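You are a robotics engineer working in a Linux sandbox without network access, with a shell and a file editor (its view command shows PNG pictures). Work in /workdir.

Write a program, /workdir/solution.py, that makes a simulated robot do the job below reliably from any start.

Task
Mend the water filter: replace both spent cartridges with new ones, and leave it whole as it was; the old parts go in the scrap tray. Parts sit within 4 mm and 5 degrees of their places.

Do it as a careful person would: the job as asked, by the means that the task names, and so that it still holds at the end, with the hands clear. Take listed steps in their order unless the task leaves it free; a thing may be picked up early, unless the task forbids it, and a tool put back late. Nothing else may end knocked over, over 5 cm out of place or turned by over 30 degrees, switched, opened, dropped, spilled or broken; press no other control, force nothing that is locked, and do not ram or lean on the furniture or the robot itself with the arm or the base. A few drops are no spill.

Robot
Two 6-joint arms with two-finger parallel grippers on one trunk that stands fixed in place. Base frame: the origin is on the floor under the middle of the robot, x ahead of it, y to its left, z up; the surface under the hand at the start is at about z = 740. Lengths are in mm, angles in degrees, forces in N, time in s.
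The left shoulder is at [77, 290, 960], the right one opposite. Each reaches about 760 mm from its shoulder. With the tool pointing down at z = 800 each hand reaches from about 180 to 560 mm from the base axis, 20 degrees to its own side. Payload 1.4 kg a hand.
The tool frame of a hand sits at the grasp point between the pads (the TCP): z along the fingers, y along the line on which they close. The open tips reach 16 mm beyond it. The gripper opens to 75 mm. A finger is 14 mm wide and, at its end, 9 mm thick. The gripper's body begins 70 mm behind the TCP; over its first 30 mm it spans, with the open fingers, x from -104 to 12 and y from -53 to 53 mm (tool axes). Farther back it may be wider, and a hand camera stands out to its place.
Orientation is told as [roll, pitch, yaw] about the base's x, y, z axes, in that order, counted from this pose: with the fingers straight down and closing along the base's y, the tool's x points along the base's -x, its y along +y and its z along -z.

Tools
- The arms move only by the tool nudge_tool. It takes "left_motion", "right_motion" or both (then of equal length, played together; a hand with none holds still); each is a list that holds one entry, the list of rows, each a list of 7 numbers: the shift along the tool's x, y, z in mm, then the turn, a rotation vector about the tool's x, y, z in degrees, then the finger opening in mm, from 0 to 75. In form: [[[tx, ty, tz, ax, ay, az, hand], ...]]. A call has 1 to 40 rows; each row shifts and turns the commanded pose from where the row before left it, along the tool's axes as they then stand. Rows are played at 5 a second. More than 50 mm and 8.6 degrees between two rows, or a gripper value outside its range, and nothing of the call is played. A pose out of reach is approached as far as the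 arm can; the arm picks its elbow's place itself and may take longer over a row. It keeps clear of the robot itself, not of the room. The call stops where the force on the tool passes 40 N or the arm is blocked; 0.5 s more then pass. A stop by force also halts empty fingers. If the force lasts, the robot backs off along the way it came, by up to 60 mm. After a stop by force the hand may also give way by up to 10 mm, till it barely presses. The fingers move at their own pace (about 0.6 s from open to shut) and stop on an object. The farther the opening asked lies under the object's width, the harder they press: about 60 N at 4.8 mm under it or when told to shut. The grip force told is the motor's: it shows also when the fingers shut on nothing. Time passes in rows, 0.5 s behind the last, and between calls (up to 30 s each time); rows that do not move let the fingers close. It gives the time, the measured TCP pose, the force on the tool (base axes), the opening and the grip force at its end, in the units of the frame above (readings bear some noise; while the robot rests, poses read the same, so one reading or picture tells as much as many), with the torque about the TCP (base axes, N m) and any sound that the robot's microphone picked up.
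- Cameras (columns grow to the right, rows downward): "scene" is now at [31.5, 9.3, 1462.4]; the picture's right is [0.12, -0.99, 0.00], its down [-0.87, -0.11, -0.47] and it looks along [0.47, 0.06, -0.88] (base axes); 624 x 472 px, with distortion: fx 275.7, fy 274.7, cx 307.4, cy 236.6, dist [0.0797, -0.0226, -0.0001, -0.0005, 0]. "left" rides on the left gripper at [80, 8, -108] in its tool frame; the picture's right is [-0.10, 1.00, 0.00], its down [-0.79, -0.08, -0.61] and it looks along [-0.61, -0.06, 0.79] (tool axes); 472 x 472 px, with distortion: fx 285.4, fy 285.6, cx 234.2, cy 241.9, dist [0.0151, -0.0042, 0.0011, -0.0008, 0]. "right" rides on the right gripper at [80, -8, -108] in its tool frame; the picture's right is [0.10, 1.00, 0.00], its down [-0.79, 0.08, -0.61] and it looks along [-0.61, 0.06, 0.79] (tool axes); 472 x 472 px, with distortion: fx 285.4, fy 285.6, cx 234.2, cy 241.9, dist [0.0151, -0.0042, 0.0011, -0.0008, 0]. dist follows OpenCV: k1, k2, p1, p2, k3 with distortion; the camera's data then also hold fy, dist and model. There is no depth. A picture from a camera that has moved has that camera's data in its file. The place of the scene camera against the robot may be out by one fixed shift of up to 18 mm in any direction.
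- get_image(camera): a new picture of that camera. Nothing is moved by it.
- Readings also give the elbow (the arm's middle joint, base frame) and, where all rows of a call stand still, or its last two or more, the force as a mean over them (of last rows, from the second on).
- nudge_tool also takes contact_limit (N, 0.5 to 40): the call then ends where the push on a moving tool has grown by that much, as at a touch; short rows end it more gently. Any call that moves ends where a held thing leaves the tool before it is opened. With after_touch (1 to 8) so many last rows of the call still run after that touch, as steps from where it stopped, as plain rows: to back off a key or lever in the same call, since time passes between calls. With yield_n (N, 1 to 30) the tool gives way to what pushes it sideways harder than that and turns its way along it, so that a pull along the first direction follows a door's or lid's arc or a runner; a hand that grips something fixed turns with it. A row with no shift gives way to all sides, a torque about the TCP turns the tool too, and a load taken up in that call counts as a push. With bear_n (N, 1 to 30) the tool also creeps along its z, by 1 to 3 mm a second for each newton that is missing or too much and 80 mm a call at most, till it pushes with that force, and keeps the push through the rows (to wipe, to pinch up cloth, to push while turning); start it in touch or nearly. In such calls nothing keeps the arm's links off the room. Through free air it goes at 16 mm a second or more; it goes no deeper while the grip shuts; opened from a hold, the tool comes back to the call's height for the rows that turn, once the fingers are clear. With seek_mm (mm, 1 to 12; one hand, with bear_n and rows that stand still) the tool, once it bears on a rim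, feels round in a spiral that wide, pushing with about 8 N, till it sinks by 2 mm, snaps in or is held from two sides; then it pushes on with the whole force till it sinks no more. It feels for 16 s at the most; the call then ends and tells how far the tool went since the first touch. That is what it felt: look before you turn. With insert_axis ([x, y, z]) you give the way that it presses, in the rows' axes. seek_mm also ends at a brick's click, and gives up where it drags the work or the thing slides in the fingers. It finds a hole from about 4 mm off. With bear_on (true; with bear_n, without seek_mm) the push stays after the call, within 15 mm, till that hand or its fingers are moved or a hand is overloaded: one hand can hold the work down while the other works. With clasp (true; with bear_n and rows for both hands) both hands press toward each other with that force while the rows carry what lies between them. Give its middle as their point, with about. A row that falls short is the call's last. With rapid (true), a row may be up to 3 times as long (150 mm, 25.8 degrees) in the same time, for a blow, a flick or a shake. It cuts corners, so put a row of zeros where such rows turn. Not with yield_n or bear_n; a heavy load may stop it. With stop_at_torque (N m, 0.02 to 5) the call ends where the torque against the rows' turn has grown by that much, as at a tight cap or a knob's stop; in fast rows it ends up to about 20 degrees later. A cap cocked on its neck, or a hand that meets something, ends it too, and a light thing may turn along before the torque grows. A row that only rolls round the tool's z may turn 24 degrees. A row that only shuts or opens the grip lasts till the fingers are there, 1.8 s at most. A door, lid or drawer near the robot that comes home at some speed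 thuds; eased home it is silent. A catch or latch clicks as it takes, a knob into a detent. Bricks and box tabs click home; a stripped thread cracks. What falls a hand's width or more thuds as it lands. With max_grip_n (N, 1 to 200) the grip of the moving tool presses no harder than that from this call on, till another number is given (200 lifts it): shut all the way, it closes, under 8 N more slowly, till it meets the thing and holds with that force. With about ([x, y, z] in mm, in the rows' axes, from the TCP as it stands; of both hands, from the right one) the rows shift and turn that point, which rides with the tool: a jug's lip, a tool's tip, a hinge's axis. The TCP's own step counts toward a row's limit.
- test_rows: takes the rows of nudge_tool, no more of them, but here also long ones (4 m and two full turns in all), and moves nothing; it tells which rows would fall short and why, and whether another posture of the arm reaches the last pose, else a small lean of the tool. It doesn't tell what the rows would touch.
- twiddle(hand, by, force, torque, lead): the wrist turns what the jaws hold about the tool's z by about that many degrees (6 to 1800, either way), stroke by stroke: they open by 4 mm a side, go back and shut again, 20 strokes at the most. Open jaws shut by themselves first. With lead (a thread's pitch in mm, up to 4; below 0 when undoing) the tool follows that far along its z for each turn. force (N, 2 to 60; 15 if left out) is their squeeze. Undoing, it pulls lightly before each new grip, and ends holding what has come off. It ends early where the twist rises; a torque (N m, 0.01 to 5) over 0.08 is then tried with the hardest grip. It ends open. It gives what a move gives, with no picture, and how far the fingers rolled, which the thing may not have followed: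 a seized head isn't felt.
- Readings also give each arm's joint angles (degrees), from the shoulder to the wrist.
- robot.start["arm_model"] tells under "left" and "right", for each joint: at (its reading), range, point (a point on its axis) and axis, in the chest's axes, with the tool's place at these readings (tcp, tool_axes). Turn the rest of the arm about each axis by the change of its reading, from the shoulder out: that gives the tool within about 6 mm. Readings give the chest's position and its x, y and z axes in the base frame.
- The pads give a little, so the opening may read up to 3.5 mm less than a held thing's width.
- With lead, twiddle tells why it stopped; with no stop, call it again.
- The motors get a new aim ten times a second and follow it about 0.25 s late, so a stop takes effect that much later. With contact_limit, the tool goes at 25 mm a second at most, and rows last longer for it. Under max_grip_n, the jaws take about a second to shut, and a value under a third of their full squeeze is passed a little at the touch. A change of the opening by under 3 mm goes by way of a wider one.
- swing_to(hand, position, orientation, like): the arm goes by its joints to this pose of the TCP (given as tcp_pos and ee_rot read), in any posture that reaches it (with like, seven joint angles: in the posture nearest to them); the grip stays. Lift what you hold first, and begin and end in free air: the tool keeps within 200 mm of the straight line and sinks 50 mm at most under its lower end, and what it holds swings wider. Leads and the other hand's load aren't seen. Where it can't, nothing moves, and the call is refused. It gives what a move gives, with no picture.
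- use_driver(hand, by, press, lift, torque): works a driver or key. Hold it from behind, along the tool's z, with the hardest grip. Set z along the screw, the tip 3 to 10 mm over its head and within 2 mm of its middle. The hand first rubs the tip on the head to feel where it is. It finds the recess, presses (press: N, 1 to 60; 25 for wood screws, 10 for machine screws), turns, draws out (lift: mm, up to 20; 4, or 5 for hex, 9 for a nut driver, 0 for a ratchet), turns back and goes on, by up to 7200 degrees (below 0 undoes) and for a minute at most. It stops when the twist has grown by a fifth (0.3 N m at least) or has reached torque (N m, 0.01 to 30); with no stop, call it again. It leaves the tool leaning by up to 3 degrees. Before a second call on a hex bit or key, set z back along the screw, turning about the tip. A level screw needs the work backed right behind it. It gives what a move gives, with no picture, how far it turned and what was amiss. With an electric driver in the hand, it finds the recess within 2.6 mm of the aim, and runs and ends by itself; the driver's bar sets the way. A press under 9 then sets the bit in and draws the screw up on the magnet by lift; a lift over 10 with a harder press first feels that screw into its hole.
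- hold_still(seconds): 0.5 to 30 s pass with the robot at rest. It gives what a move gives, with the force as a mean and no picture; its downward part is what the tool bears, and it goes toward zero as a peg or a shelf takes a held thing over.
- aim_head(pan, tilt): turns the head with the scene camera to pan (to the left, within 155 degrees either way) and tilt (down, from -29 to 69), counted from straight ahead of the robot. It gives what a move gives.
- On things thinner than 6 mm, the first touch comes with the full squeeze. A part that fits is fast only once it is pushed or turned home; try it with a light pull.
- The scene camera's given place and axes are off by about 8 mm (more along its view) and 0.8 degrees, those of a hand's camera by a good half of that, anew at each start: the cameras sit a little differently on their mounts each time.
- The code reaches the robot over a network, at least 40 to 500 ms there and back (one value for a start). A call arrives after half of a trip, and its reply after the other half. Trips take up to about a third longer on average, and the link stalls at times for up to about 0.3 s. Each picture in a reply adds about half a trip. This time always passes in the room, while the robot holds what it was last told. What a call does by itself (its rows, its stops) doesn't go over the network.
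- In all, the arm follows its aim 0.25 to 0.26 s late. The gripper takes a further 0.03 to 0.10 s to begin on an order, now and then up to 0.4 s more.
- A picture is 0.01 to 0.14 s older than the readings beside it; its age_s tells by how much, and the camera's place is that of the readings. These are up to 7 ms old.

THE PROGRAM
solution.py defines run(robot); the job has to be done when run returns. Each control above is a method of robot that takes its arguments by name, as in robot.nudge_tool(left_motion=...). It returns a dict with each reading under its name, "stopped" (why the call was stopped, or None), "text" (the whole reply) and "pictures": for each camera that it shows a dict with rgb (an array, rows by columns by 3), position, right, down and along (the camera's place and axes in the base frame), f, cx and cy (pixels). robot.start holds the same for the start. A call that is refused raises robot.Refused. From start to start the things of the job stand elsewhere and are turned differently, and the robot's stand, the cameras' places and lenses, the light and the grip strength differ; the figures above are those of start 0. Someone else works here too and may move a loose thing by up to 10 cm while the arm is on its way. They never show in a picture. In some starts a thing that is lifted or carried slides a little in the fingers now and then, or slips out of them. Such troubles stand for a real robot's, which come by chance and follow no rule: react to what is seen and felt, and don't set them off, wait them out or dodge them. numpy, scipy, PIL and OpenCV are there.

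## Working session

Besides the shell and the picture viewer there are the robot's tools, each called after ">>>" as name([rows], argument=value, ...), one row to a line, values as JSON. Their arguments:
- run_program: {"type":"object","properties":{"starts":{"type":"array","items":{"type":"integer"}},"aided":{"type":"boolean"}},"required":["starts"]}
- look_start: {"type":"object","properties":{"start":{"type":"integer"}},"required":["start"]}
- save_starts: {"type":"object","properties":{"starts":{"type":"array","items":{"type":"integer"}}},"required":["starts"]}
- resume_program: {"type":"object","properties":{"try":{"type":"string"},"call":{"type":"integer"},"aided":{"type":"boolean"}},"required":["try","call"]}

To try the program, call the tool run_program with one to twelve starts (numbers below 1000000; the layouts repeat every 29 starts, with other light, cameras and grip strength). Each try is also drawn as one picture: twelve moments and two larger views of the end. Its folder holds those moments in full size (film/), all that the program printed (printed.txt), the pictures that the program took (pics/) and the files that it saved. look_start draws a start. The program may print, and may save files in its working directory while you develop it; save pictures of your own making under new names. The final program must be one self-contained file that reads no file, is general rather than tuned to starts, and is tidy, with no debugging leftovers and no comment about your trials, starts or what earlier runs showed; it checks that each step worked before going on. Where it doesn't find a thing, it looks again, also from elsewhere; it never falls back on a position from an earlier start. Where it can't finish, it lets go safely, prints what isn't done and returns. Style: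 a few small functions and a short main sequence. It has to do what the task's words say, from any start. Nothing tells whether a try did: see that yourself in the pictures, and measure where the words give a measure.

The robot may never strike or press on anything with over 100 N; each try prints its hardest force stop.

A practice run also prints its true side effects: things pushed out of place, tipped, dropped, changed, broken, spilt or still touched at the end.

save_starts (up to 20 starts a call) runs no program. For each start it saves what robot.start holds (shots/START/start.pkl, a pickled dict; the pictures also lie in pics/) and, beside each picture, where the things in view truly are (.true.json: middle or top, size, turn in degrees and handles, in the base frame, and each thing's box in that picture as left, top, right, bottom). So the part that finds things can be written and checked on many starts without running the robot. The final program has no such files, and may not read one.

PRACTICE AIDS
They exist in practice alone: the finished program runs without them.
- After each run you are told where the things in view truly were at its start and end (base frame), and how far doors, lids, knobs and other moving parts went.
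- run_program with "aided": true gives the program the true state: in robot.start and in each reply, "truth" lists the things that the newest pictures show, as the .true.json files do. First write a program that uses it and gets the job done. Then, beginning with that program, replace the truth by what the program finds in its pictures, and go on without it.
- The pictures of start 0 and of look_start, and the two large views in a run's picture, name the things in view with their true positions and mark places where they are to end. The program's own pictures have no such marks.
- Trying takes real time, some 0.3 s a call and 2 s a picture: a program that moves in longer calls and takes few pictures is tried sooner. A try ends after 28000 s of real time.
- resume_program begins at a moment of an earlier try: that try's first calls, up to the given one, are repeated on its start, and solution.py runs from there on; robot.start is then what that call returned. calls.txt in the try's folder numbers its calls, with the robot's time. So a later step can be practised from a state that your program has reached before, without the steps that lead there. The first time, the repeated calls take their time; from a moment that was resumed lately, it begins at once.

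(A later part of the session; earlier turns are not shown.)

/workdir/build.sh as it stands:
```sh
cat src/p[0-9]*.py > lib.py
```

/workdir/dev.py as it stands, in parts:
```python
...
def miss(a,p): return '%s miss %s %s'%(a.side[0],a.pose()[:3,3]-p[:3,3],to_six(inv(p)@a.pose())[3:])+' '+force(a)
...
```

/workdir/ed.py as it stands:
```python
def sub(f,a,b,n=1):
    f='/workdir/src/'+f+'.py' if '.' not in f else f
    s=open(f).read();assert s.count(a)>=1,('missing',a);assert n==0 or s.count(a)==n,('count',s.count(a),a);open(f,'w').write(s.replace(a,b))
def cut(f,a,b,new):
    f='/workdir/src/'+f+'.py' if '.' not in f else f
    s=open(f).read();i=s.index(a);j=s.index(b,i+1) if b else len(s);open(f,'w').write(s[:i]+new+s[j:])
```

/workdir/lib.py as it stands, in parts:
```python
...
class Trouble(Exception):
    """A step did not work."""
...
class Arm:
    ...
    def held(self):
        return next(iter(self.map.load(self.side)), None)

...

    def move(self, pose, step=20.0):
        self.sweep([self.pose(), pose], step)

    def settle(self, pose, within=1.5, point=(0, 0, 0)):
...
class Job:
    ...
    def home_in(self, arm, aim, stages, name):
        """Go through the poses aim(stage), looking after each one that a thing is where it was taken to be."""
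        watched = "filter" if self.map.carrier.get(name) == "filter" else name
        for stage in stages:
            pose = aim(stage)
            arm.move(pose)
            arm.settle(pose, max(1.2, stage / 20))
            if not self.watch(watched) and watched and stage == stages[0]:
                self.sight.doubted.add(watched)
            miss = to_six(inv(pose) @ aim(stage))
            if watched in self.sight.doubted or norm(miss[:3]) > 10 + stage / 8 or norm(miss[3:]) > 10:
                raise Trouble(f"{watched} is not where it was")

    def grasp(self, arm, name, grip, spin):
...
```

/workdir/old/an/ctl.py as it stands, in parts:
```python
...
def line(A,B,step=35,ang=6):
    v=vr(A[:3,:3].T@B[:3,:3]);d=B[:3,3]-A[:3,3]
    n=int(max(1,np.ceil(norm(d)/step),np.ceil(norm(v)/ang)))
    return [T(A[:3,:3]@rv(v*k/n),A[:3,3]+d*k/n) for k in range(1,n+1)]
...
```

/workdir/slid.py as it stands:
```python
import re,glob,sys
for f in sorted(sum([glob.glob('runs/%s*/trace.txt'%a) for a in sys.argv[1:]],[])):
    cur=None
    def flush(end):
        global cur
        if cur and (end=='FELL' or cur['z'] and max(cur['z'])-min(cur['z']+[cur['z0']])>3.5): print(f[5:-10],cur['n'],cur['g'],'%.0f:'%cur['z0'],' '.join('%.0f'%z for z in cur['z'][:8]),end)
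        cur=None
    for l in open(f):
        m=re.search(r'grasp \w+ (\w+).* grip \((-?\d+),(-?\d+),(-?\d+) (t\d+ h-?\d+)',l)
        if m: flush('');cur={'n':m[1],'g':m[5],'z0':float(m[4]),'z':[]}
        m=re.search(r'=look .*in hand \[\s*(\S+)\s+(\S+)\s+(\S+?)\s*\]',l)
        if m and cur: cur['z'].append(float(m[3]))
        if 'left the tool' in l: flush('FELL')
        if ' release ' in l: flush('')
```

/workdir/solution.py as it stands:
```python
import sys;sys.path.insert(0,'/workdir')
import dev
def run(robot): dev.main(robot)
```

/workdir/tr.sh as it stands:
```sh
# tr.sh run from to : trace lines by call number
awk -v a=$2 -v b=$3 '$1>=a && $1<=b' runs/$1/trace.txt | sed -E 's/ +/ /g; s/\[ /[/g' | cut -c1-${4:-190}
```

View /workdir/v/t.png

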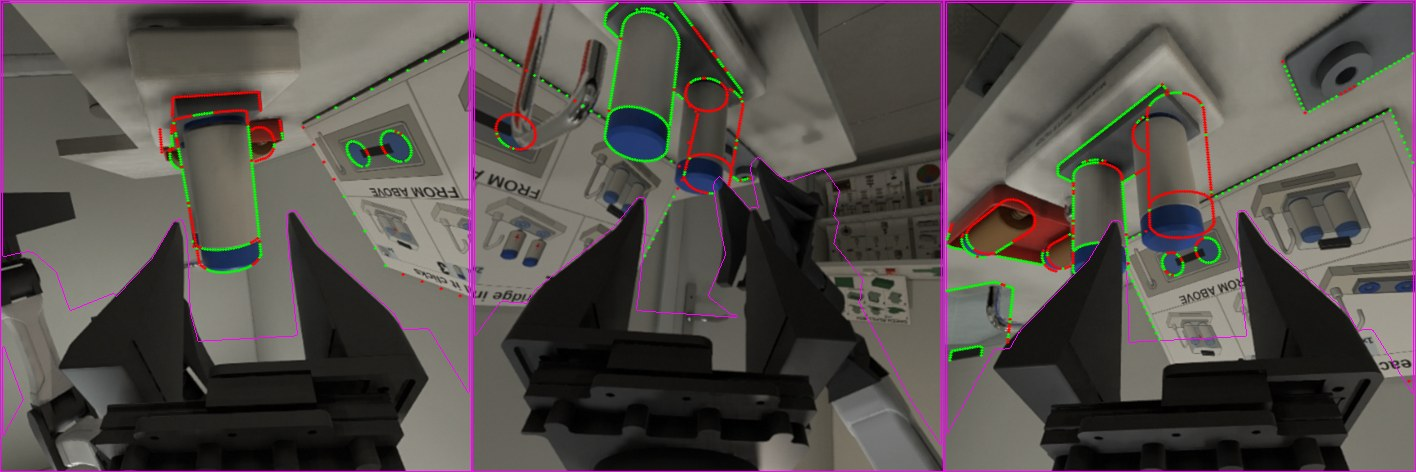

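```bash
cd /workdir; sh tr.sh 050_start224 138 175 170 | grep -v -E "settle|=jaws"; python3 ins.py 050 | tail -5 | cut -c1-300; python3 slid.py 050 2>&1 | tail -8 | cut -c1-250
```

```text
139 314 =look left hod let fr1 fr2 ERR hood(2,-7,-1|1)
140 317 =move (400,199,812 t35 h-45) l miss [-2.1 0.7 -1.3] [0.1 0.3 -0.3] F[-1 1 -1] w62.1
146 328 =move (399,200,837 t35 h-45) l miss [-0.4 0.3 -1.6] [-0. -0.1 -0.1] F[0 0 -1] w42.6
147 330 =move (399,200,867 t35 h-45) l miss [-0.5 -0.2 -1.9] [-0. -0.2 0. ] F[0 -1 -2] w42.6
148 330 =look left fir hod let fr1[in hand [-2.4 -0.3 -28. ] l0] fr2 DOUBT {'tray'} ERR hood(2,-7,-0|1)
149 334 =travel (446,-16,897 t35 h-43) l miss [-1.5 -1.1 1.2] [0.3 -0.4 0.4] F[-2 1 0] w42.6
150 339 =travel (321,-110,975 t40 h36) r miss [-2.7 -0.2 0.8] [-0.4 -0.1 0.1] F[-3 -2 -1] w56.5
151 340 =move (446,-16,897 t35 h-43) l miss [-0.8 0.7 0.6] [0.1 -0.1 0.2] F[0 1 -1] w42.6
152 340 =look left hod try let fr1(-0,1,-29|2)[in hand [-0.9 -0.3 0.6] l2] ERR hood(1,-7,-1|1)
153 340 =look right fir let fr1(-1,-1,-1|0)[in hand [-1.1 0.4 1.4] l2] ERR 
153 340 TROUBLE filter is not where it was
153 340 recover 
157 347 =move (445,-15,916 t35 h-44) l miss [0.8 -0.7 -3.4] [-0.1 0.1 -0.1] F[2 -2 -1] w42.6
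159 350 install 
160 350 =look left fir sp1 hod try let fr1[in hand [-0.3 -0.5 1.4] l2] ERR hood(0,-7,-1|1)
161 355 =travel (250,-420,1040 t10 h-30) r miss [0.5 -0.5 -2.9] [-0.1 0.9 -0.4] F[1 0 -1] w56.5
162 357 =travel (448,-18,926 t33 h-43) l miss [-0. 1.1 1.5] [-0.1 -0.6 -0.3] F[-2 2 -2] w42.6
163 361 =travel (322,-110,975 t40 h36) r miss [-2.5 -0.2 1.1] [-0.4 0. 0.2] F[-2 0 0] w56.5
164 363 =move (448,-18,926 t33 h-43) l miss [0.1 0.7 1.9] [0. -0.4 -0.3] F[-2 2 -2] w42.6
165 363 =look left fir sp1 hod try let fr1(1,1,0|0)[in hand [0.1 -0.6 1.2] l0] ERR hood(0,-7,-1|1)
166 363 =look right fir sp2 let fr1[in hand [-0.1 -0.5 1.4] l0] ERR 
167 366 =move (448,-18,906 t34 h-43) l miss [0.4 1.7 2.7] [-0.2 0.2 -0.4] F[1 0 0] w42.6
170 369 =look left fir hod try let fr1[in hand [0.1 -0.7 1.3] l0] ERR hood(0,-7,-1|1)
171 369 =look right fir sp2 try let fr1[in hand [-0.1 -0.7 1.2] l0] ERR 
172 372 =move (448,-18,893 t33 h-43) l miss [-0.3 0.7 0.5] [-0.2 0. -0.3] F[-1 0 -1] w42.6
173 372 =look left fir sp1 hod try let fr1[in hand [0.1 -0.9 1.4] l0] ERR hood(0,-7,-1|1)
174 372 =look right fir sp2 try let fr1[in hand [-0.1 -0.8 1.5] l0] ERR 
175 376 =move (448,-18,893 t33 h-43) l miss [0.2 0.7 0.4] [-0. 0.1 -0.1] F[1 -1 0] w42.6
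0 30 0  (array([], dtype=float64), array([], dtype=int64))
30 42 20 [9 9 2] (array([825.]), array([20]))
42 52 1 [0 1] (array([825.]), array([1]))
52 62 0  (array([], dtype=float64), array([], dtype=int64))
62 120 2 [0 1 1] (array([825.]), array([2]))
050_start224 hood t30 h90 141: 140 146 146 
050_start224 spent t35 h0 -15: 5 10 10 11 11 
050_start224 fresh t35 h0 -28: -28 1 1 1 1 1 1 1 
050_start224 fresh t35 h0 -28: -54 -54 -29 -29 -28 -28 -29 -28 
050_start225 spent t70 h0 -16:  FELL
050_start227 hood t30 h90 141:  FELL
050_start227 hood t30 h90 141: 141 144 146 
050_start227 hood t30 h90 141: 142 144 144 145 145 145 145 145 
```

```bash
cd /workdir; python3 pull.py 039 040 042 043 050 | cut -c1-420; python3 slid.py 02 03 04 050 2>&1 | grep -v hood | grep -v "^04[4-9]" | cut -c1-90 | tr '\n' '|' | sed 's/_start/:/g; s/ h0//g' | cut -c1-5000
```

```text
(False, 15) 15 moved [] stuck 0
(False, 25) 10 moved [] stuck 0
(False, 35) 25 moved [] stuck 0
(False, 45) 1 moved [] stuck 0
(False, 55) 2 moved [('039_start178', 3, '526,96,854', '29'), ('043_start207', 4, '529,93,854', '28')] stuck 2
(False, 70) 3 moved [] stuck 3
(True, 15) 28 moved [] stuck 0
(True, 25) 3 moved [] stuck 0
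(True, 35) 24 moved [] stuck 1
(True, 45) 2 moved [] stuck 0
(True, 55) 5 moved [('042_start196', 5, '501,121,840', '31'), ('042_start200', 5, '381,129,840', '43'), ('042_start204', 2, '497,81,841', '16')] stuck 4
(True, 70) 1 moved [] stuck 1
020:41 spent t35 -15: -14 -14 -19 -16 -15 |020:43 fresh t35 -15: -17 -14 -17 -17 -17 -18 -17 |020:49 spent t35 -15: -16 -13 -12 -12 -12 |020:50 fresh t35 -15: -54 -54 -13 -13 -14 -12 -13 -12 |020:53 spent t35 -15: 0 0 0 0 |020:54 spent t15 -15: -6 -5 3 6 6 |021:30 fresh t35 -15: -56 -56 -16 -16 -16 -16 -16 -15 |021:30 fresh t35 -15: 7 7 8 8 8 8 8 |021:31 fresh t25 -15: -53 -54 -8 -9 -9 -9 -9 -8 |021:32 fresh t35 -15: -54 -54 -15 -15 -15 -15 -15 -15 |021:47 fresh t15 -15: -52 -52 -5 -4 -4 -1 -0 1 |021:55 spent t45 -15:  FELL|021:55 spent t45 -15: -53 -53 -15 -16 -15 -16 -16 |023:58 fresh t15 -15: -48 -48 -14 -14 -14 -14 -14 -14 |023:59 fresh t45 -15: -55 -55 -16 -16 -15 -16 -16 -16 |023:60 fresh t15 -15: -53 -53 -4 -3 -2 -3 -3 -2 |023:61 fresh t35 -15: -53 -53 -16 -16 -16 -16 -16 -16 |023:68 spent t35 -15: -15 -10 -9 -9 -9 |023:68 fresh t35 -15: -16 -10 -9 -10 -10 -10 -10 |024:76 fresh t15 -15: -54 -53 -6 -5 -5 -4 -4 -4 |024:79 fresh t35 -15: -54 -54 -17 -17 -16 -17 -16 -17 |025:45 fresh t35 -15: 10 10 10 10 10 10 10 |025:84 fresh t45 -15: 5 8 8 8 8 8 8 |025:87 fresh t15 -15: -48 -48 -14 -14 -14 -14 -14 -14 |025:88 fresh t45 -15: -55 -55 -16 -16 -16 -16 -16 -16 |025:89 fresh t35 -15:  FELL|025:89 fresh t35 -15: -14 -11 -10 -9 -9 -9 -9 |025:89 fresh t35 -15: -54 -54 -16 -16 -16 -16 -16 -16 |025:90 fresh t35 -15: 2 2 2 2 2 2 2 |025:90 fresh t35 -15: -55 -54 -17 -15 -15 -14 -14 -14 |026:102 spent t35 -15: -12 -11 -11 -11 -11 |026:102 fresh t35 -15: -16 -8 -7 -7 -7 -7 -7 |026:104 fresh t35 -15:  FELL|026:105 fresh t35 -15: -53 -53 -18 -18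 -18 -18 -18 -18 |026:97 spent t35 -15: -15 -12 -11 -12 -12 |026:98 fresh t35 -15: -15 -12 -12 -12 -11 -11 -11 |032:118 fresh t35 -15: -54 -54 -17 -16 -16 -16 -16 -16 |032:119 fresh t35 -15: -56 -56 -16 -16 -16 -16 -16 -16 |032:123 fresh t35 -15: -16 -16 -15 -11 -10 -11 -11 |032:125 fresh t35 -15: 10 11 12 11 12 11 12 |033:132 spent t35 -15: -2 -2 -2 -2 -2 |033:134 fresh t35 -15: -54 -54 -16 -17 -16 -17 -17 -17 |033:135 spent t15 -15: -15 FELL|033:136 spent t35 -15: 15 15 15 15 15 |033:136 fresh t70 -16: -12 -11 -11 -11 -11 -11 -11 |033:137 fresh t35 -15: -54 -54 -16 -16 -15 -16 -16 -16 |033:138 fresh t65 -50:  FELL|038:145 fresh t15 -15: -48 -48 -15 -15 -15 -15 -15 -15 |038:146 spent t25 -15: -2 FELL|038:147 fresh t35 -15: -52 -52 -16 -15 -15 -15 -15 -15 |038:148 fresh t35 -15: -56 -56 -16 -16 -16 -16 -16 -16 |038:149 spent t55 -16: -14 -13 -14 -12 -12 |038:163 fresh t35 -15: -53 -53 -16 -10 -9 -10 -9 -10 |038:166 fresh t35 -15: -55 -55 -16 -16 -16 -16 -16 -15 |038:167 spent t55 -16: -15 -15 -15 -8 -8 |039:174 fresh t15 -15: -46 -46 -15 -15 -15 -15 -15 -15 |039:175 fresh t125 -54:  FELL|039:175 fresh t45 -15: -54 -54 -16 -14 -14 -13 -13 -13 |039:176 spent t15 -15: 18 18 19 18 18 |039:176 spent t35 -15: -14 -11 -11 -12 -12 |039:176 fresh t110 -53:  FELL|039:176 fresh t35 -15: -54 -54 -16 -12 -11 -11 -11 -11 |039:177 fresh t35 -15: -55 -55 -16 -13 -12 -11 -11 -11 |039:178 spent t55 -16: -17 -11 -11 -12 -12 |039:178 fresh t35 -15: -12 -12 -11 -12 -12 -13 -12 |040:186 spent t25 -15: -5 -4 -4 -4 -4 |040:186 fresh t45 -15: -2 1 2 2 2 2 2 |040:192 spent t25 -15: 7 9 9 9 9 |040:192 fresh t35 -15: 8 8 8 8 8 8 8 |040:192 fresh t110 -53:  FELL|041:104 fresh t35 -15: 6 7 7 7 7 7 7 |041:107 fresh t35 -15: 6 6 7 6 7 6 6 |041:133 fresh t35 -15: -16 -10 -10 -11 -11 -10 -10 |041:145 fresh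 t15 -15: -47 -47 -14 -14 -15 -14 -14 -14 |041:146 spent t35 -15: 19 FELL|041:192 spent t25 -15: -16 -12 -12 -12 -11 |041:192 fresh t35 -15: -53 -54 -16 -16 -15 -16 -16 -16 |041:89 fresh t35 -15: -52 -52 -16 -15 -15 -15 -15 -15 |042:195 spent t55 -30: -29 -29 -29 -34 -32 |042:195 fresh t35 -29: -54 -54 -29 -28 -28 -28 -28 -28 |042:198 spent t15 -29: -25 -27 -27 -28 -28 |042:201 spent t15 -29: -24 -28 -28 -29 -30 |042:203 spent t15 -29: -16 -7 -6 -7 -6 |042:203 fresh t15 -29: -48 -48 -28 -29 -29 -29 -30 -30 |042:204 spent t55 -30: -33 -33 -33 -29 -29 -30 -30 -30 |042:204 fresh t45 -29: -57 -57 -27 -27 -27 -25 -25 -22 |042:205 fresh t35 -29: -52 -53 -29 -30 -30 -30 -30 -30 |043:206 spent t35 -28: -6 -6 -6 -6 |043:206 fresh t125 -54: -57 FELL|043:209 spent t35 -28: -29 -26 -25 -26 |043:212 spent t35 -28: -29 -25 -25 -26 -26 |043:213 spent t15 -28: -37 -31 -30 -30 -30 |043:215 spent t35 -28: -30 -25 -25 -25 |050:219 spent t35 -28: -28 -23 -22 -23 |050:221 spent t15 -28: -19 -25 -24 -26 -26 |050:221 fresh t35 -15: -55 -55 -16 -16 -16 -16 -16 -16 |050:222 spent t15 -28: -34 -27 -26 -27 -28 |050:224 spent t35 -15: 5 10 10 11 11 |050:224 fresh t35 -28: -28 1 1 1 1 1 1 1 |050:224 fresh t35 -28: -54 -54 -29 -29 -28 -28 -29 -28 |050:225 spent t70 -16:  FELL|
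```

```bash
cd /workdir; cat src/p3.py src/p4.py
```

```text
# ---------------------------------------------------------------- pictures

CONTRAST = {"blue": (-1, 0, 1), "red": (1, -1, 0), "brown": (0, 0, 0), "black": (-0.33, -0.34, -0.33),
            "grey": (-0.33, -0.34, -0.33), "white": (0, 0, 0), "clear": (-1.5, 0.8, 0.5)}
COLOURS = list(CONTRAST)
PALE = [COLOURS.index("white"), COLOURS.index("clear")]
BLUR = 0.4
Fit = namedtuple("Fit", "pose information vector shown agreed")


def camera_pose(picture):
    pose = shift(*picture["position"])
    pose[:3, :3] = Rotation.from_matrix(np.c_[picture["right"], picture["down"], picture["along"]]).as_matrix()
    return pose


def colour_masks(image):
    """Which of the colours each pixel may be."""
    red, green, blue = np.moveaxis(np.log(image + 0.03), 2, 0)
    light, plain, reddish = image.mean(2), np.abs(blue - red) < 0.33, red - green > 0.6
    dark = light < np.clip(0.8 * cv2.blur(light, (41, 41)), 0.4, 0.55)
    masks = {"blue": blue - red > 0.33, "red": reddish, "black": dark & ~reddish,
             "brown": (red - blue > 0.05) & (red - green < 0.55) & (light < 0.75), "white": plain & (light > 0.4),
             "grey": plain & (blue - red > 0.02) & (light < 0.85), "clear": light > 0}
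    return np.array([masks[colour] for colour in COLOURS])


def contrast(change, colours):
    """How plainly a change of colour, from outside to inside, marks the edge of solids of these colours."""
    ways = np.array(list(CONTRAST.values()))[colours, None]
    return np.where(ways.any(2), (change * ways).sum(2), norm(change, axis=2) / 1.8)


class View:
    """A picture with its colours scaled so that the table is about 1, 1, 1."""

    def __init__(self, camera, picture):
        self.camera, self.told = camera, camera_pose(picture)
        self.focal = np.array([picture["f"], picture.get("fy", picture["f"])])
        self.centre = np.array([picture["cx"], picture["cy"]])
        self.dist = np.array(picture.get("dist", np.zeros(5)), float)
        rgb = picture["rgb"].astype(np.float32)
        light = rgb.mean(2)
        self.image = cv2.GaussianBlur(rgb / np.median(rgb[light >= np.percentile(light, 70)], 0), (0, 0), 0.7)
        self.masks = colour_masks(self.image)
        self.hidden = np.pad(np.zeros_like(light, np.uint8)[3:-3, 3:-3], 3, constant_values=1)

    def project(self, points):
        """The pixels of points in the camera's frame."""
        flat = points[..., :2] / np.maximum(points[..., 2:], 5)
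        square = np.minimum((flat ** 2).sum(-1, keepdims=True), 2.5)
        k1, k2, p1, p2 = self.dist[:4]
        skew = np.array([p2, p1])
        bent = flat * (1 + k1 * square + k2 * square ** 2 + 2 * (flat @ skew)[..., None]) + square * skew
        return bent * self.focal + self.centre

    def ray(self, pixel):
        """The direction, in the camera's frame, in which a pixel looks."""
        lens = np.array([[self.focal[0], 0, self.centre[0]], [0, self.focal[1], self.centre[1]], [0, 0, 1]])
        return np.r_[cv2.undistortPoints(np.array([[pixel]], float), lens, self.dist).ravel(), 1]

    def cells(self, pixels):
        """The rows and columns of pixels, kept within the picture."""
        return tuple(np.clip(pixels[:, ::-1].round().astype(int), 0, np.array(self.hidden.shape) - 1).T)

    def shows(self, colours, pixels):
        """May each pixel be of its colour?"""
        return self.masks[(colours, *self.cells(pixels))]

    def paint(self, mask, points):
        """Mark a solid, with a little rim, in a mask."""
        if points[:, 2].max() > 15:
            pixels = np.clip(self.project(points[points[:, 2] > 15]), -3000, 3000)
            hull = cv2.convexHull(pixels.round().astype(np.int32))
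            cv2.fillConvexPoly(mask, hull, 1)
            cv2.polylines(mask, [hull], True, 1, 3)


def layered(view, pose, looks, others, hidden):
    """The solids of a thing, each with its colour and the mask of what is hidden at its depth."""
    solids = [(apply(pose, corners), k) for k, (corners, _) in enumerate(looks)]
    solids += [(points, None) for points in others]
    hidden, layers = hidden.copy(), [None] * len(looks)
    for points, k in sorted(solids, key=lambda solid: norm(solid[0], axis=1).max()):
        if k is not None:
            layers[k] = (looks[k][0], COLOURS.index(looks[k][1]), hidden.copy())
        if all(layers):
            return layers
        if k is None or looks[k][1] != "clear":
            view.paint(hidden, points)


def unclear(pose, corners, colour, spots):
    """Which spots lie in the shadow under a dark solid, or on a top face seen so flat that it mirrors the room."""
    top, eye = corners[:, 2].max(), -pose[:3, 3] @ pose[:3, :3]
    flat = -0.05 < (eye[2] - top) / norm(eye - corners[0]) < 0.28
    return flat & (spots[:, 2] > top - 0.1) | (colour not in PALE) & (spots[:, 2] == 0)


def outline(view, pose, layers):
    """The visible outline of a thing: points on it, their normals in the picture, their colours and solids."""
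    found = [(np.zeros((0, 3)), np.zeros((0, 2)), np.zeros(0, int), np.zeros(0, int))]
    for index, (corners, colour, hidden) in enumerate(layers):
        points = apply(pose, corners)
        if points[:, 2].min() < 15:
            continue
        flat = points[:, :2] / points[:, 2:] * view.focal
        ring = cv2.convexHull(flat.astype(np.float32), returnPoints=False).ravel()
        ring = np.r_[ring, ring[0]]
        length = np.r_[0, np.cumsum(norm(np.diff(flat[ring], axis=0), axis=1))]
        along = np.arange(1, length[-1], max(2.5, length[-1] / 150))
        edge = np.searchsorted(length, along) - 1
        first, second = ring[edge], ring[edge + 1]
        part = (along - length[edge]) / (length[edge + 1] - length[edge])
        part = part * points[first, 2] / (part * points[first, 2] + (1 - part) * points[second, 2])
        spots = corners[first] + (corners[second] - corners[first]) * part[:, None]
        normals = (flat[second] - flat[first])[:, ::-1] * (1, -1)
        normals /= norm(normals, axis=1)[:, None]
        free = (hidden[view.cells(view.project(apply(pose, spots)))] == 0) & ~unclear(pose, corners, colour, spots)
        found.append((spots[free], normals[free], np.full(free.sum(), colour), np.full(free.sum(), index)))
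    return [np.concatenate(column) for column in zip(*found)]


def edges(view, pixels, normals, colours, reach):
    """How far out along each normal the picture's edge of that colour lies, and how plain it is (0 to 1)."""
    steps = np.arange(-reach - 1, reach + 1.01, 0.5)
    lines = (pixels[:, None] + normals[:, None] * steps[:, None]).astype(np.float32)
    profile = cv2.remap(view.image, lines, None, cv2.INTER_LINEAR, borderMode=cv2.BORDER_REPLICATE)
    slope = contrast(profile[:, :-2] - profile[:, 2:], colours)
    before, here, after, steps = slope[:, :-2], slope[:, 1:-1], slope[:, 2:], steps[2:-2]
    peaks = np.where((here >= before) & (here > after), here, 0)
    best = np.arange(len(pixels)), np.argmax(peaks * np.exp(-0.7 * (steps / reach) ** 2), 1)
    bend = np.minimum(before[best] - 2 * here[best] + after[best], -1e-6)
    offsets = steps[best[1]] + np.clip(0.25 * (before[best] - after[best]) / bend, -0.5, 0.5)
    inside = view.shows(colours, pixels + normals * (offsets - 2)[:, None])
    return offsets, np.clip((peaks[best] - 0.008) / 0.025, 0, 1) * inside


def fit(view, guess, looks, others, doubt, reach):
    """Snap a thing onto the picture's edges, from a guess with the covariance doubt.

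    Gives its pose in the camera's frame, what the picture alone says of a step from there
    (information matrix and vector), and for each solid how many outline points show and agree.
    The seventh number of the step is how far blur moves the edges of dark solids.
    """
    step, firm = np.zeros(7), block_diag(inv(doubt + np.eye(6) * 1e-4), 1 / BLUR ** 2)
    for reach in [*np.geomspace(reach, 2, 2 + int(2.5 * np.log(reach / 2))), 2]:
        pose = guess @ from_six(step[:6])
        spots, normals, colours, solids = outline(view, pose, layered(view, pose, looks, others, view.hidden))
        if len(spots) < 15:
            return Fit(pose, np.zeros((6, 6)), np.zeros(6), np.zeros(len(looks)), np.zeros(len(looks)))
        pixels = view.project(apply(pose, spots))
        offsets, plain = edges(view, pixels, normals, colours, reach)
        tried = [view.project(apply(guess @ from_six(step[:6] + small), spots)) for small in np.eye(6) * 0.1]
        slopes = np.c_[((np.array(tried) - pixels) * normals).sum(-1).T * 10, ~np.isin(colours, PALE)]
        target = offsets + slopes[:, :6] @ step[:6]
        for width in (reach, 0.3 * reach, 0.3 * reach, 0.3 * reach):
            weights = plain / (1 + ((target - slopes @ step) / width) ** 2) / (0.5 * reach) ** 2
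            matrix = (slopes.T * weights) @ slopes + firm
            step = np.linalg.solve(matrix, (slopes.T * weights) @ target)
    agree = (np.abs(target - slopes @ step) < 1) & (plain > 0.3)
    return Fit(guess @ from_six(step[:6]), inv(inv(matrix)[:6, :6]) - firm[:6, :6], firm[:6, :6] @ step[:6],
               np.bincount(solids, minlength=len(looks)), np.bincount(solids, agree, len(looks)))


# --------------------------------------------------------------------- map

PLAY = np.array([1.2, 1.2, 1.2, 0.3, 0.3, 0.3])


class Map:
    """A Kalman filter over six numbers for each name: the errors of the arms and cameras, the poses of things.

    The pose of a thing counts from its carrier: the filter, a hand, or (None) the room.
    """

    def __init__(self, start):
        self.first, self.slot, self.carrier, self.mount = {}, {}, {}, {}
        self.mean, self.cov = np.zeros(0), np.zeros((0, 0))
        self.joints, self.width = {side: np.zeros(6) for side in SIDES}, {}
        self.put("scene", (12, 12, 15, 0.8, 0.8, 0.8))
        for side in SIDES:
            self.mount[side] = inv(read_tool(start, side)) @ camera_pose(start["pictures"][side])
            self.put(side + " camera", (3.5, 3.5, 6, 0.3, 0.3, 0.3))
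            self.put(side + " foot", (5, 5, 3, 0.25, 0.25, 0.3), turn(y=-0.85))
            self.put(side + " joints", (0.4, 0.5, 0.6, 2, 2.5, 2))
            self.put(side + " sag", (0.01, 1, 1.5, 2.5, 4, 2), mean=(0, 0.3, 0.5, 2, 6, 0))
            self.put(side + " play", PLAY)
        self.note(start)

    def note(self, reply):
        """Take the readings of a reply. The play of an arm, the rest of its error, changes as it moves."""
        for side in SIDES:
            q, slot = angles(side, read_tool(reply, side)), self.slot[side + " play"]
            kept = np.exp(-norm(q - self.joints[side]) / 30)
            self.mean[slot] *= kept
            self.cov[slot] *= kept
            self.cov[:, slot] *= kept
            self.loosen(side + " play", PLAY * np.sqrt(1 - kept ** 2))
            self.joints[side], self.width[side] = q, reply[side + "_width"]

    def put(self, name, spread, pose=np.eye(4), mean=0):
        """Begin anew with the numbers of a name."""
        if name not in self.slot:
            self.slot[name] = np.arange(6) + len(self.mean)
            self.mean, self.cov = np.pad(self.mean, (0, 6)), np.pad(self.cov, (0, 6))
        slot = self.slot[name]
        self.first[name], self.mean[slot] = pose, mean
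        self.cov[slot], self.cov[:, slot] = 0, 0
        self.loosen(name, spread)

    def loosen(self, name, spread):
        """Be less sure of the numbers of a name."""
        self.cov[self.slot[name], self.slot[name]] += np.square(spread)

    def numbers(self, name):
        return self.mean[self.slot[name]]

    def pose(self, name):
        return self.first[name] @ from_six(self.numbers(name))

    def set(self, name, spread, place, carrier=None):
        """Record that a thing is at this place in the room, and what carries it."""
        self.put(name, spread, inv(self.place(carrier)) @ place)
        self.carrier[name] = carrier

    def take(self, name, side, grip):
        """Record that a hand holds a thing with the tool at this pose from it."""
        self.set(name, (1, 1, 1, 0.7, 0.7, 0.7), self.place(side) @ inv(grip), side)

    def let_go(self, name):
        self.set(name, np.full(6, 3), self.place(name))

    def slides(self, name):
        """The two steps by which a held thing gives most easily: downward, and round the line of the jaws."""
        pose, down = self.pose(name), -self.place(self.carrier[name])[2, :3] * (1, 0, 1)
        return np.array([to_six(inv(pose) @ motion @ pose) for motion in (shift(*down), turn(y=1))])

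    def give(self, name, amount):
        """Allow for a held thing having given by this much."""
        slides, slot = self.slides(name), self.slot[name]
        self.cov[np.ix_(slot, slot)] += slides.T @ slides * amount ** 2
        self.loosen(name, np.hypot(0.17 * amount, np.repeat((0.2, 0.1), 3)))

    def place(self, name):
        """The pose of a thing or a tool in the room."""
        if name in SIDES:
            return self.tool(name, self.joints[name])
        return self.place(self.carrier[name]) @ self.pose(name) if name else np.eye(4)

    def load(self, carrier):
        """The things that a carrier bears."""
        return [name for name in self.carrier if self.carrier[name] == carrier]

    def bulk(self, names):
        return [apply(self.place(name), solid) for name in names for solid in kind_of(name).bulk]

    def foot(self, side):
        """How an arm as a whole is displaced from where it is said to stand."""
        return shift(*shoulder(side)) @ self.pose(side + " foot") @ shift(*-shoulder(side))

    def joint_errors(self, side, q):
        """By how much each joint truly is beyond its reading: a fixed offset, and sag under the hand's weight."""
        droop = -levers(side, q, (-35, 0, -95))[:, 2]
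        return self.numbers(side + " joints") + self.numbers(side + " sag") * droop

    def tool(self, side, q):
        """Where the tool truly is when the joints read q."""
        return self.foot(side) @ chain(side, q + self.joint_errors(side, q))[0] @ self.pose(side + " play")

    def reading(self, side, pose):
        """What the joints read when the tool truly is at this pose."""
        q = angles(side, inv(self.foot(side)) @ pose @ inv(self.pose(side + " play")))
        return q - self.joint_errors(side, q)

    def eye(self, view):
        """The pose of the camera of the newest view."""
        if view.camera == "scene":
            return view.told @ self.pose("scene")
        return self.place(view.camera) @ self.mount[view.camera] @ self.pose(view.camera + " camera")

    def expect(self, view, name):
        """The pose of a thing or a tool in a view, and how it changes with each number of the map.

        The errors of the camera's arm and of the carrier count, unless these are one and the same.
        """
        pose, slopes = inv(self.eye(view)) @ self.place(name), np.zeros((6, len(self.mean)))
        sources = {view.camera} ^ {self.carrier.get(name)}
        for key in self.slot:
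            if key == name or key.split()[0] in sources:
                for index in self.slot[key]:
                    self.mean[index] += 0.05
                    slopes[:, index] = to_six(inv(self.eye(view) @ pose) @ self.place(name)) / 0.05
                    self.mean[index] -= 0.05
        return pose, slopes

    def learn(self, expected, slopes, found, limit=40):
        """Take in a fit, unless it is more of a surprise than the limit allows."""
        miss = to_six(inv(expected) @ found.pose)
        blur = np.repeat([0.3 + 0.05 * norm(miss[:3]), 0.15 + 0.05 * norm(miss[3:])], 3)
        spread = slopes @ self.cov @ slopes.T + np.diag(blur ** 2)
        weight = inv(np.eye(6) + found.information @ spread)
        pull = weight @ (found.vector + found.information @ miss)
        surprise = pull @ (spread + inv(found.information + np.eye(6) * 1e-3)) @ pull
        if surprise > limit:
            return False
        gain = self.cov @ slopes.T
        self.mean = self.mean + gain @ pull
        self.cov = self.cov - gain @ weight @ found.information @ gain.T
        self.cov = (self.cov + self.cov.T) / 2
        return True

    def ground(self, name):
        """Take in that a loose thing does not reach into the table."""
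        up, slope = self.first[name][2, :3], np.zeros(len(self.mean))
        for _ in range(4):
            corners = np.vstack(kind_of(name).bulk) @ from_six(self.numbers(name))[:3, :3].T
            corner = min(corners, key=up.dot)
            depth = TABLE - self.place(name)[2, 3] - up @ corner
            if depth > 2:
                slope[self.slot[name]] = np.r_[up, np.radians(np.cross(corner, up))]
                gain = self.cov @ slope / (slope @ self.cov @ slope + 1)
                self.mean, self.cov = self.mean + gain * depth, self.cov - np.outer(gain, slope @ self.cov)
```

```bash
cd /workdir; python3 - <<'E'
from ed import *
sub('p8','''            if watched in self.sight.doubted or norm(miss[:3]) > 10 + stage / 8 or norm(miss[3:]) > 10:
                raise Trouble(f"{watched} is not where it was")
''','''            if watched in self.sight.doubted or norm(miss[:3]) > 10 + stage / 8 or norm(miss[3:]) > 10:
                raise Trouble(f"{watched or arm.held()} is not where it was taken to be")
''')
sub('p7','''    def move(self, pose, step=20.0):
        self.sweep''','''    def move(self, pose, step=20.0):
        """Go to a pose in a straight line."""
        self.sweep''')
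E
sh build.sh; awk 'length>120' lib.py; python3 -m pyflakes lib.py 2>&1 | head; grep -n -E "print|open\(|import" lib.py; cp lib.py solution.py; cp lib.py old/solution_051.py; cp -r src old/src_051; python3 sim.py 8 | cut -c1-300
```

```text
python3.13: No module named pyflakes
10:import itertools
11:from collections import namedtuple
12:from contextlib import suppress
14:import cv2
15:import numpy as np
16:from numpy.linalg import inv, norm
17:from scipy.linalg import block_diag
18:from scipy.spatial import ConvexHull
19:from scipy.spatial.transform import Rotation
1690:            print(f"Gave up: {trouble}. Not done: " + ", ".join(words for words, *_ in steps[done:]) + ".")
1694:        print(f"The hands are not clear: {trouble}.")
8 17s rows 1136 looks 65 ho:rw59 t60 h-7 ->(594,-400) t60 h0 l0| sp:rSH t25 h83 eye t40 h-50 ->(435,-151) t25 h90 l50| sp:r t35 h38 eye t40 h-23 ->(535,-141) t15 h90 l50| fr:l t35 h15 eye t40 h44 ->(445,71) t35 h-67 l0| fr:l t45 h-90 eye t40 h48 ->(453,143) t45 h-22 l0| ho:rw59 t60 h0 eye t40 h-46 -
```

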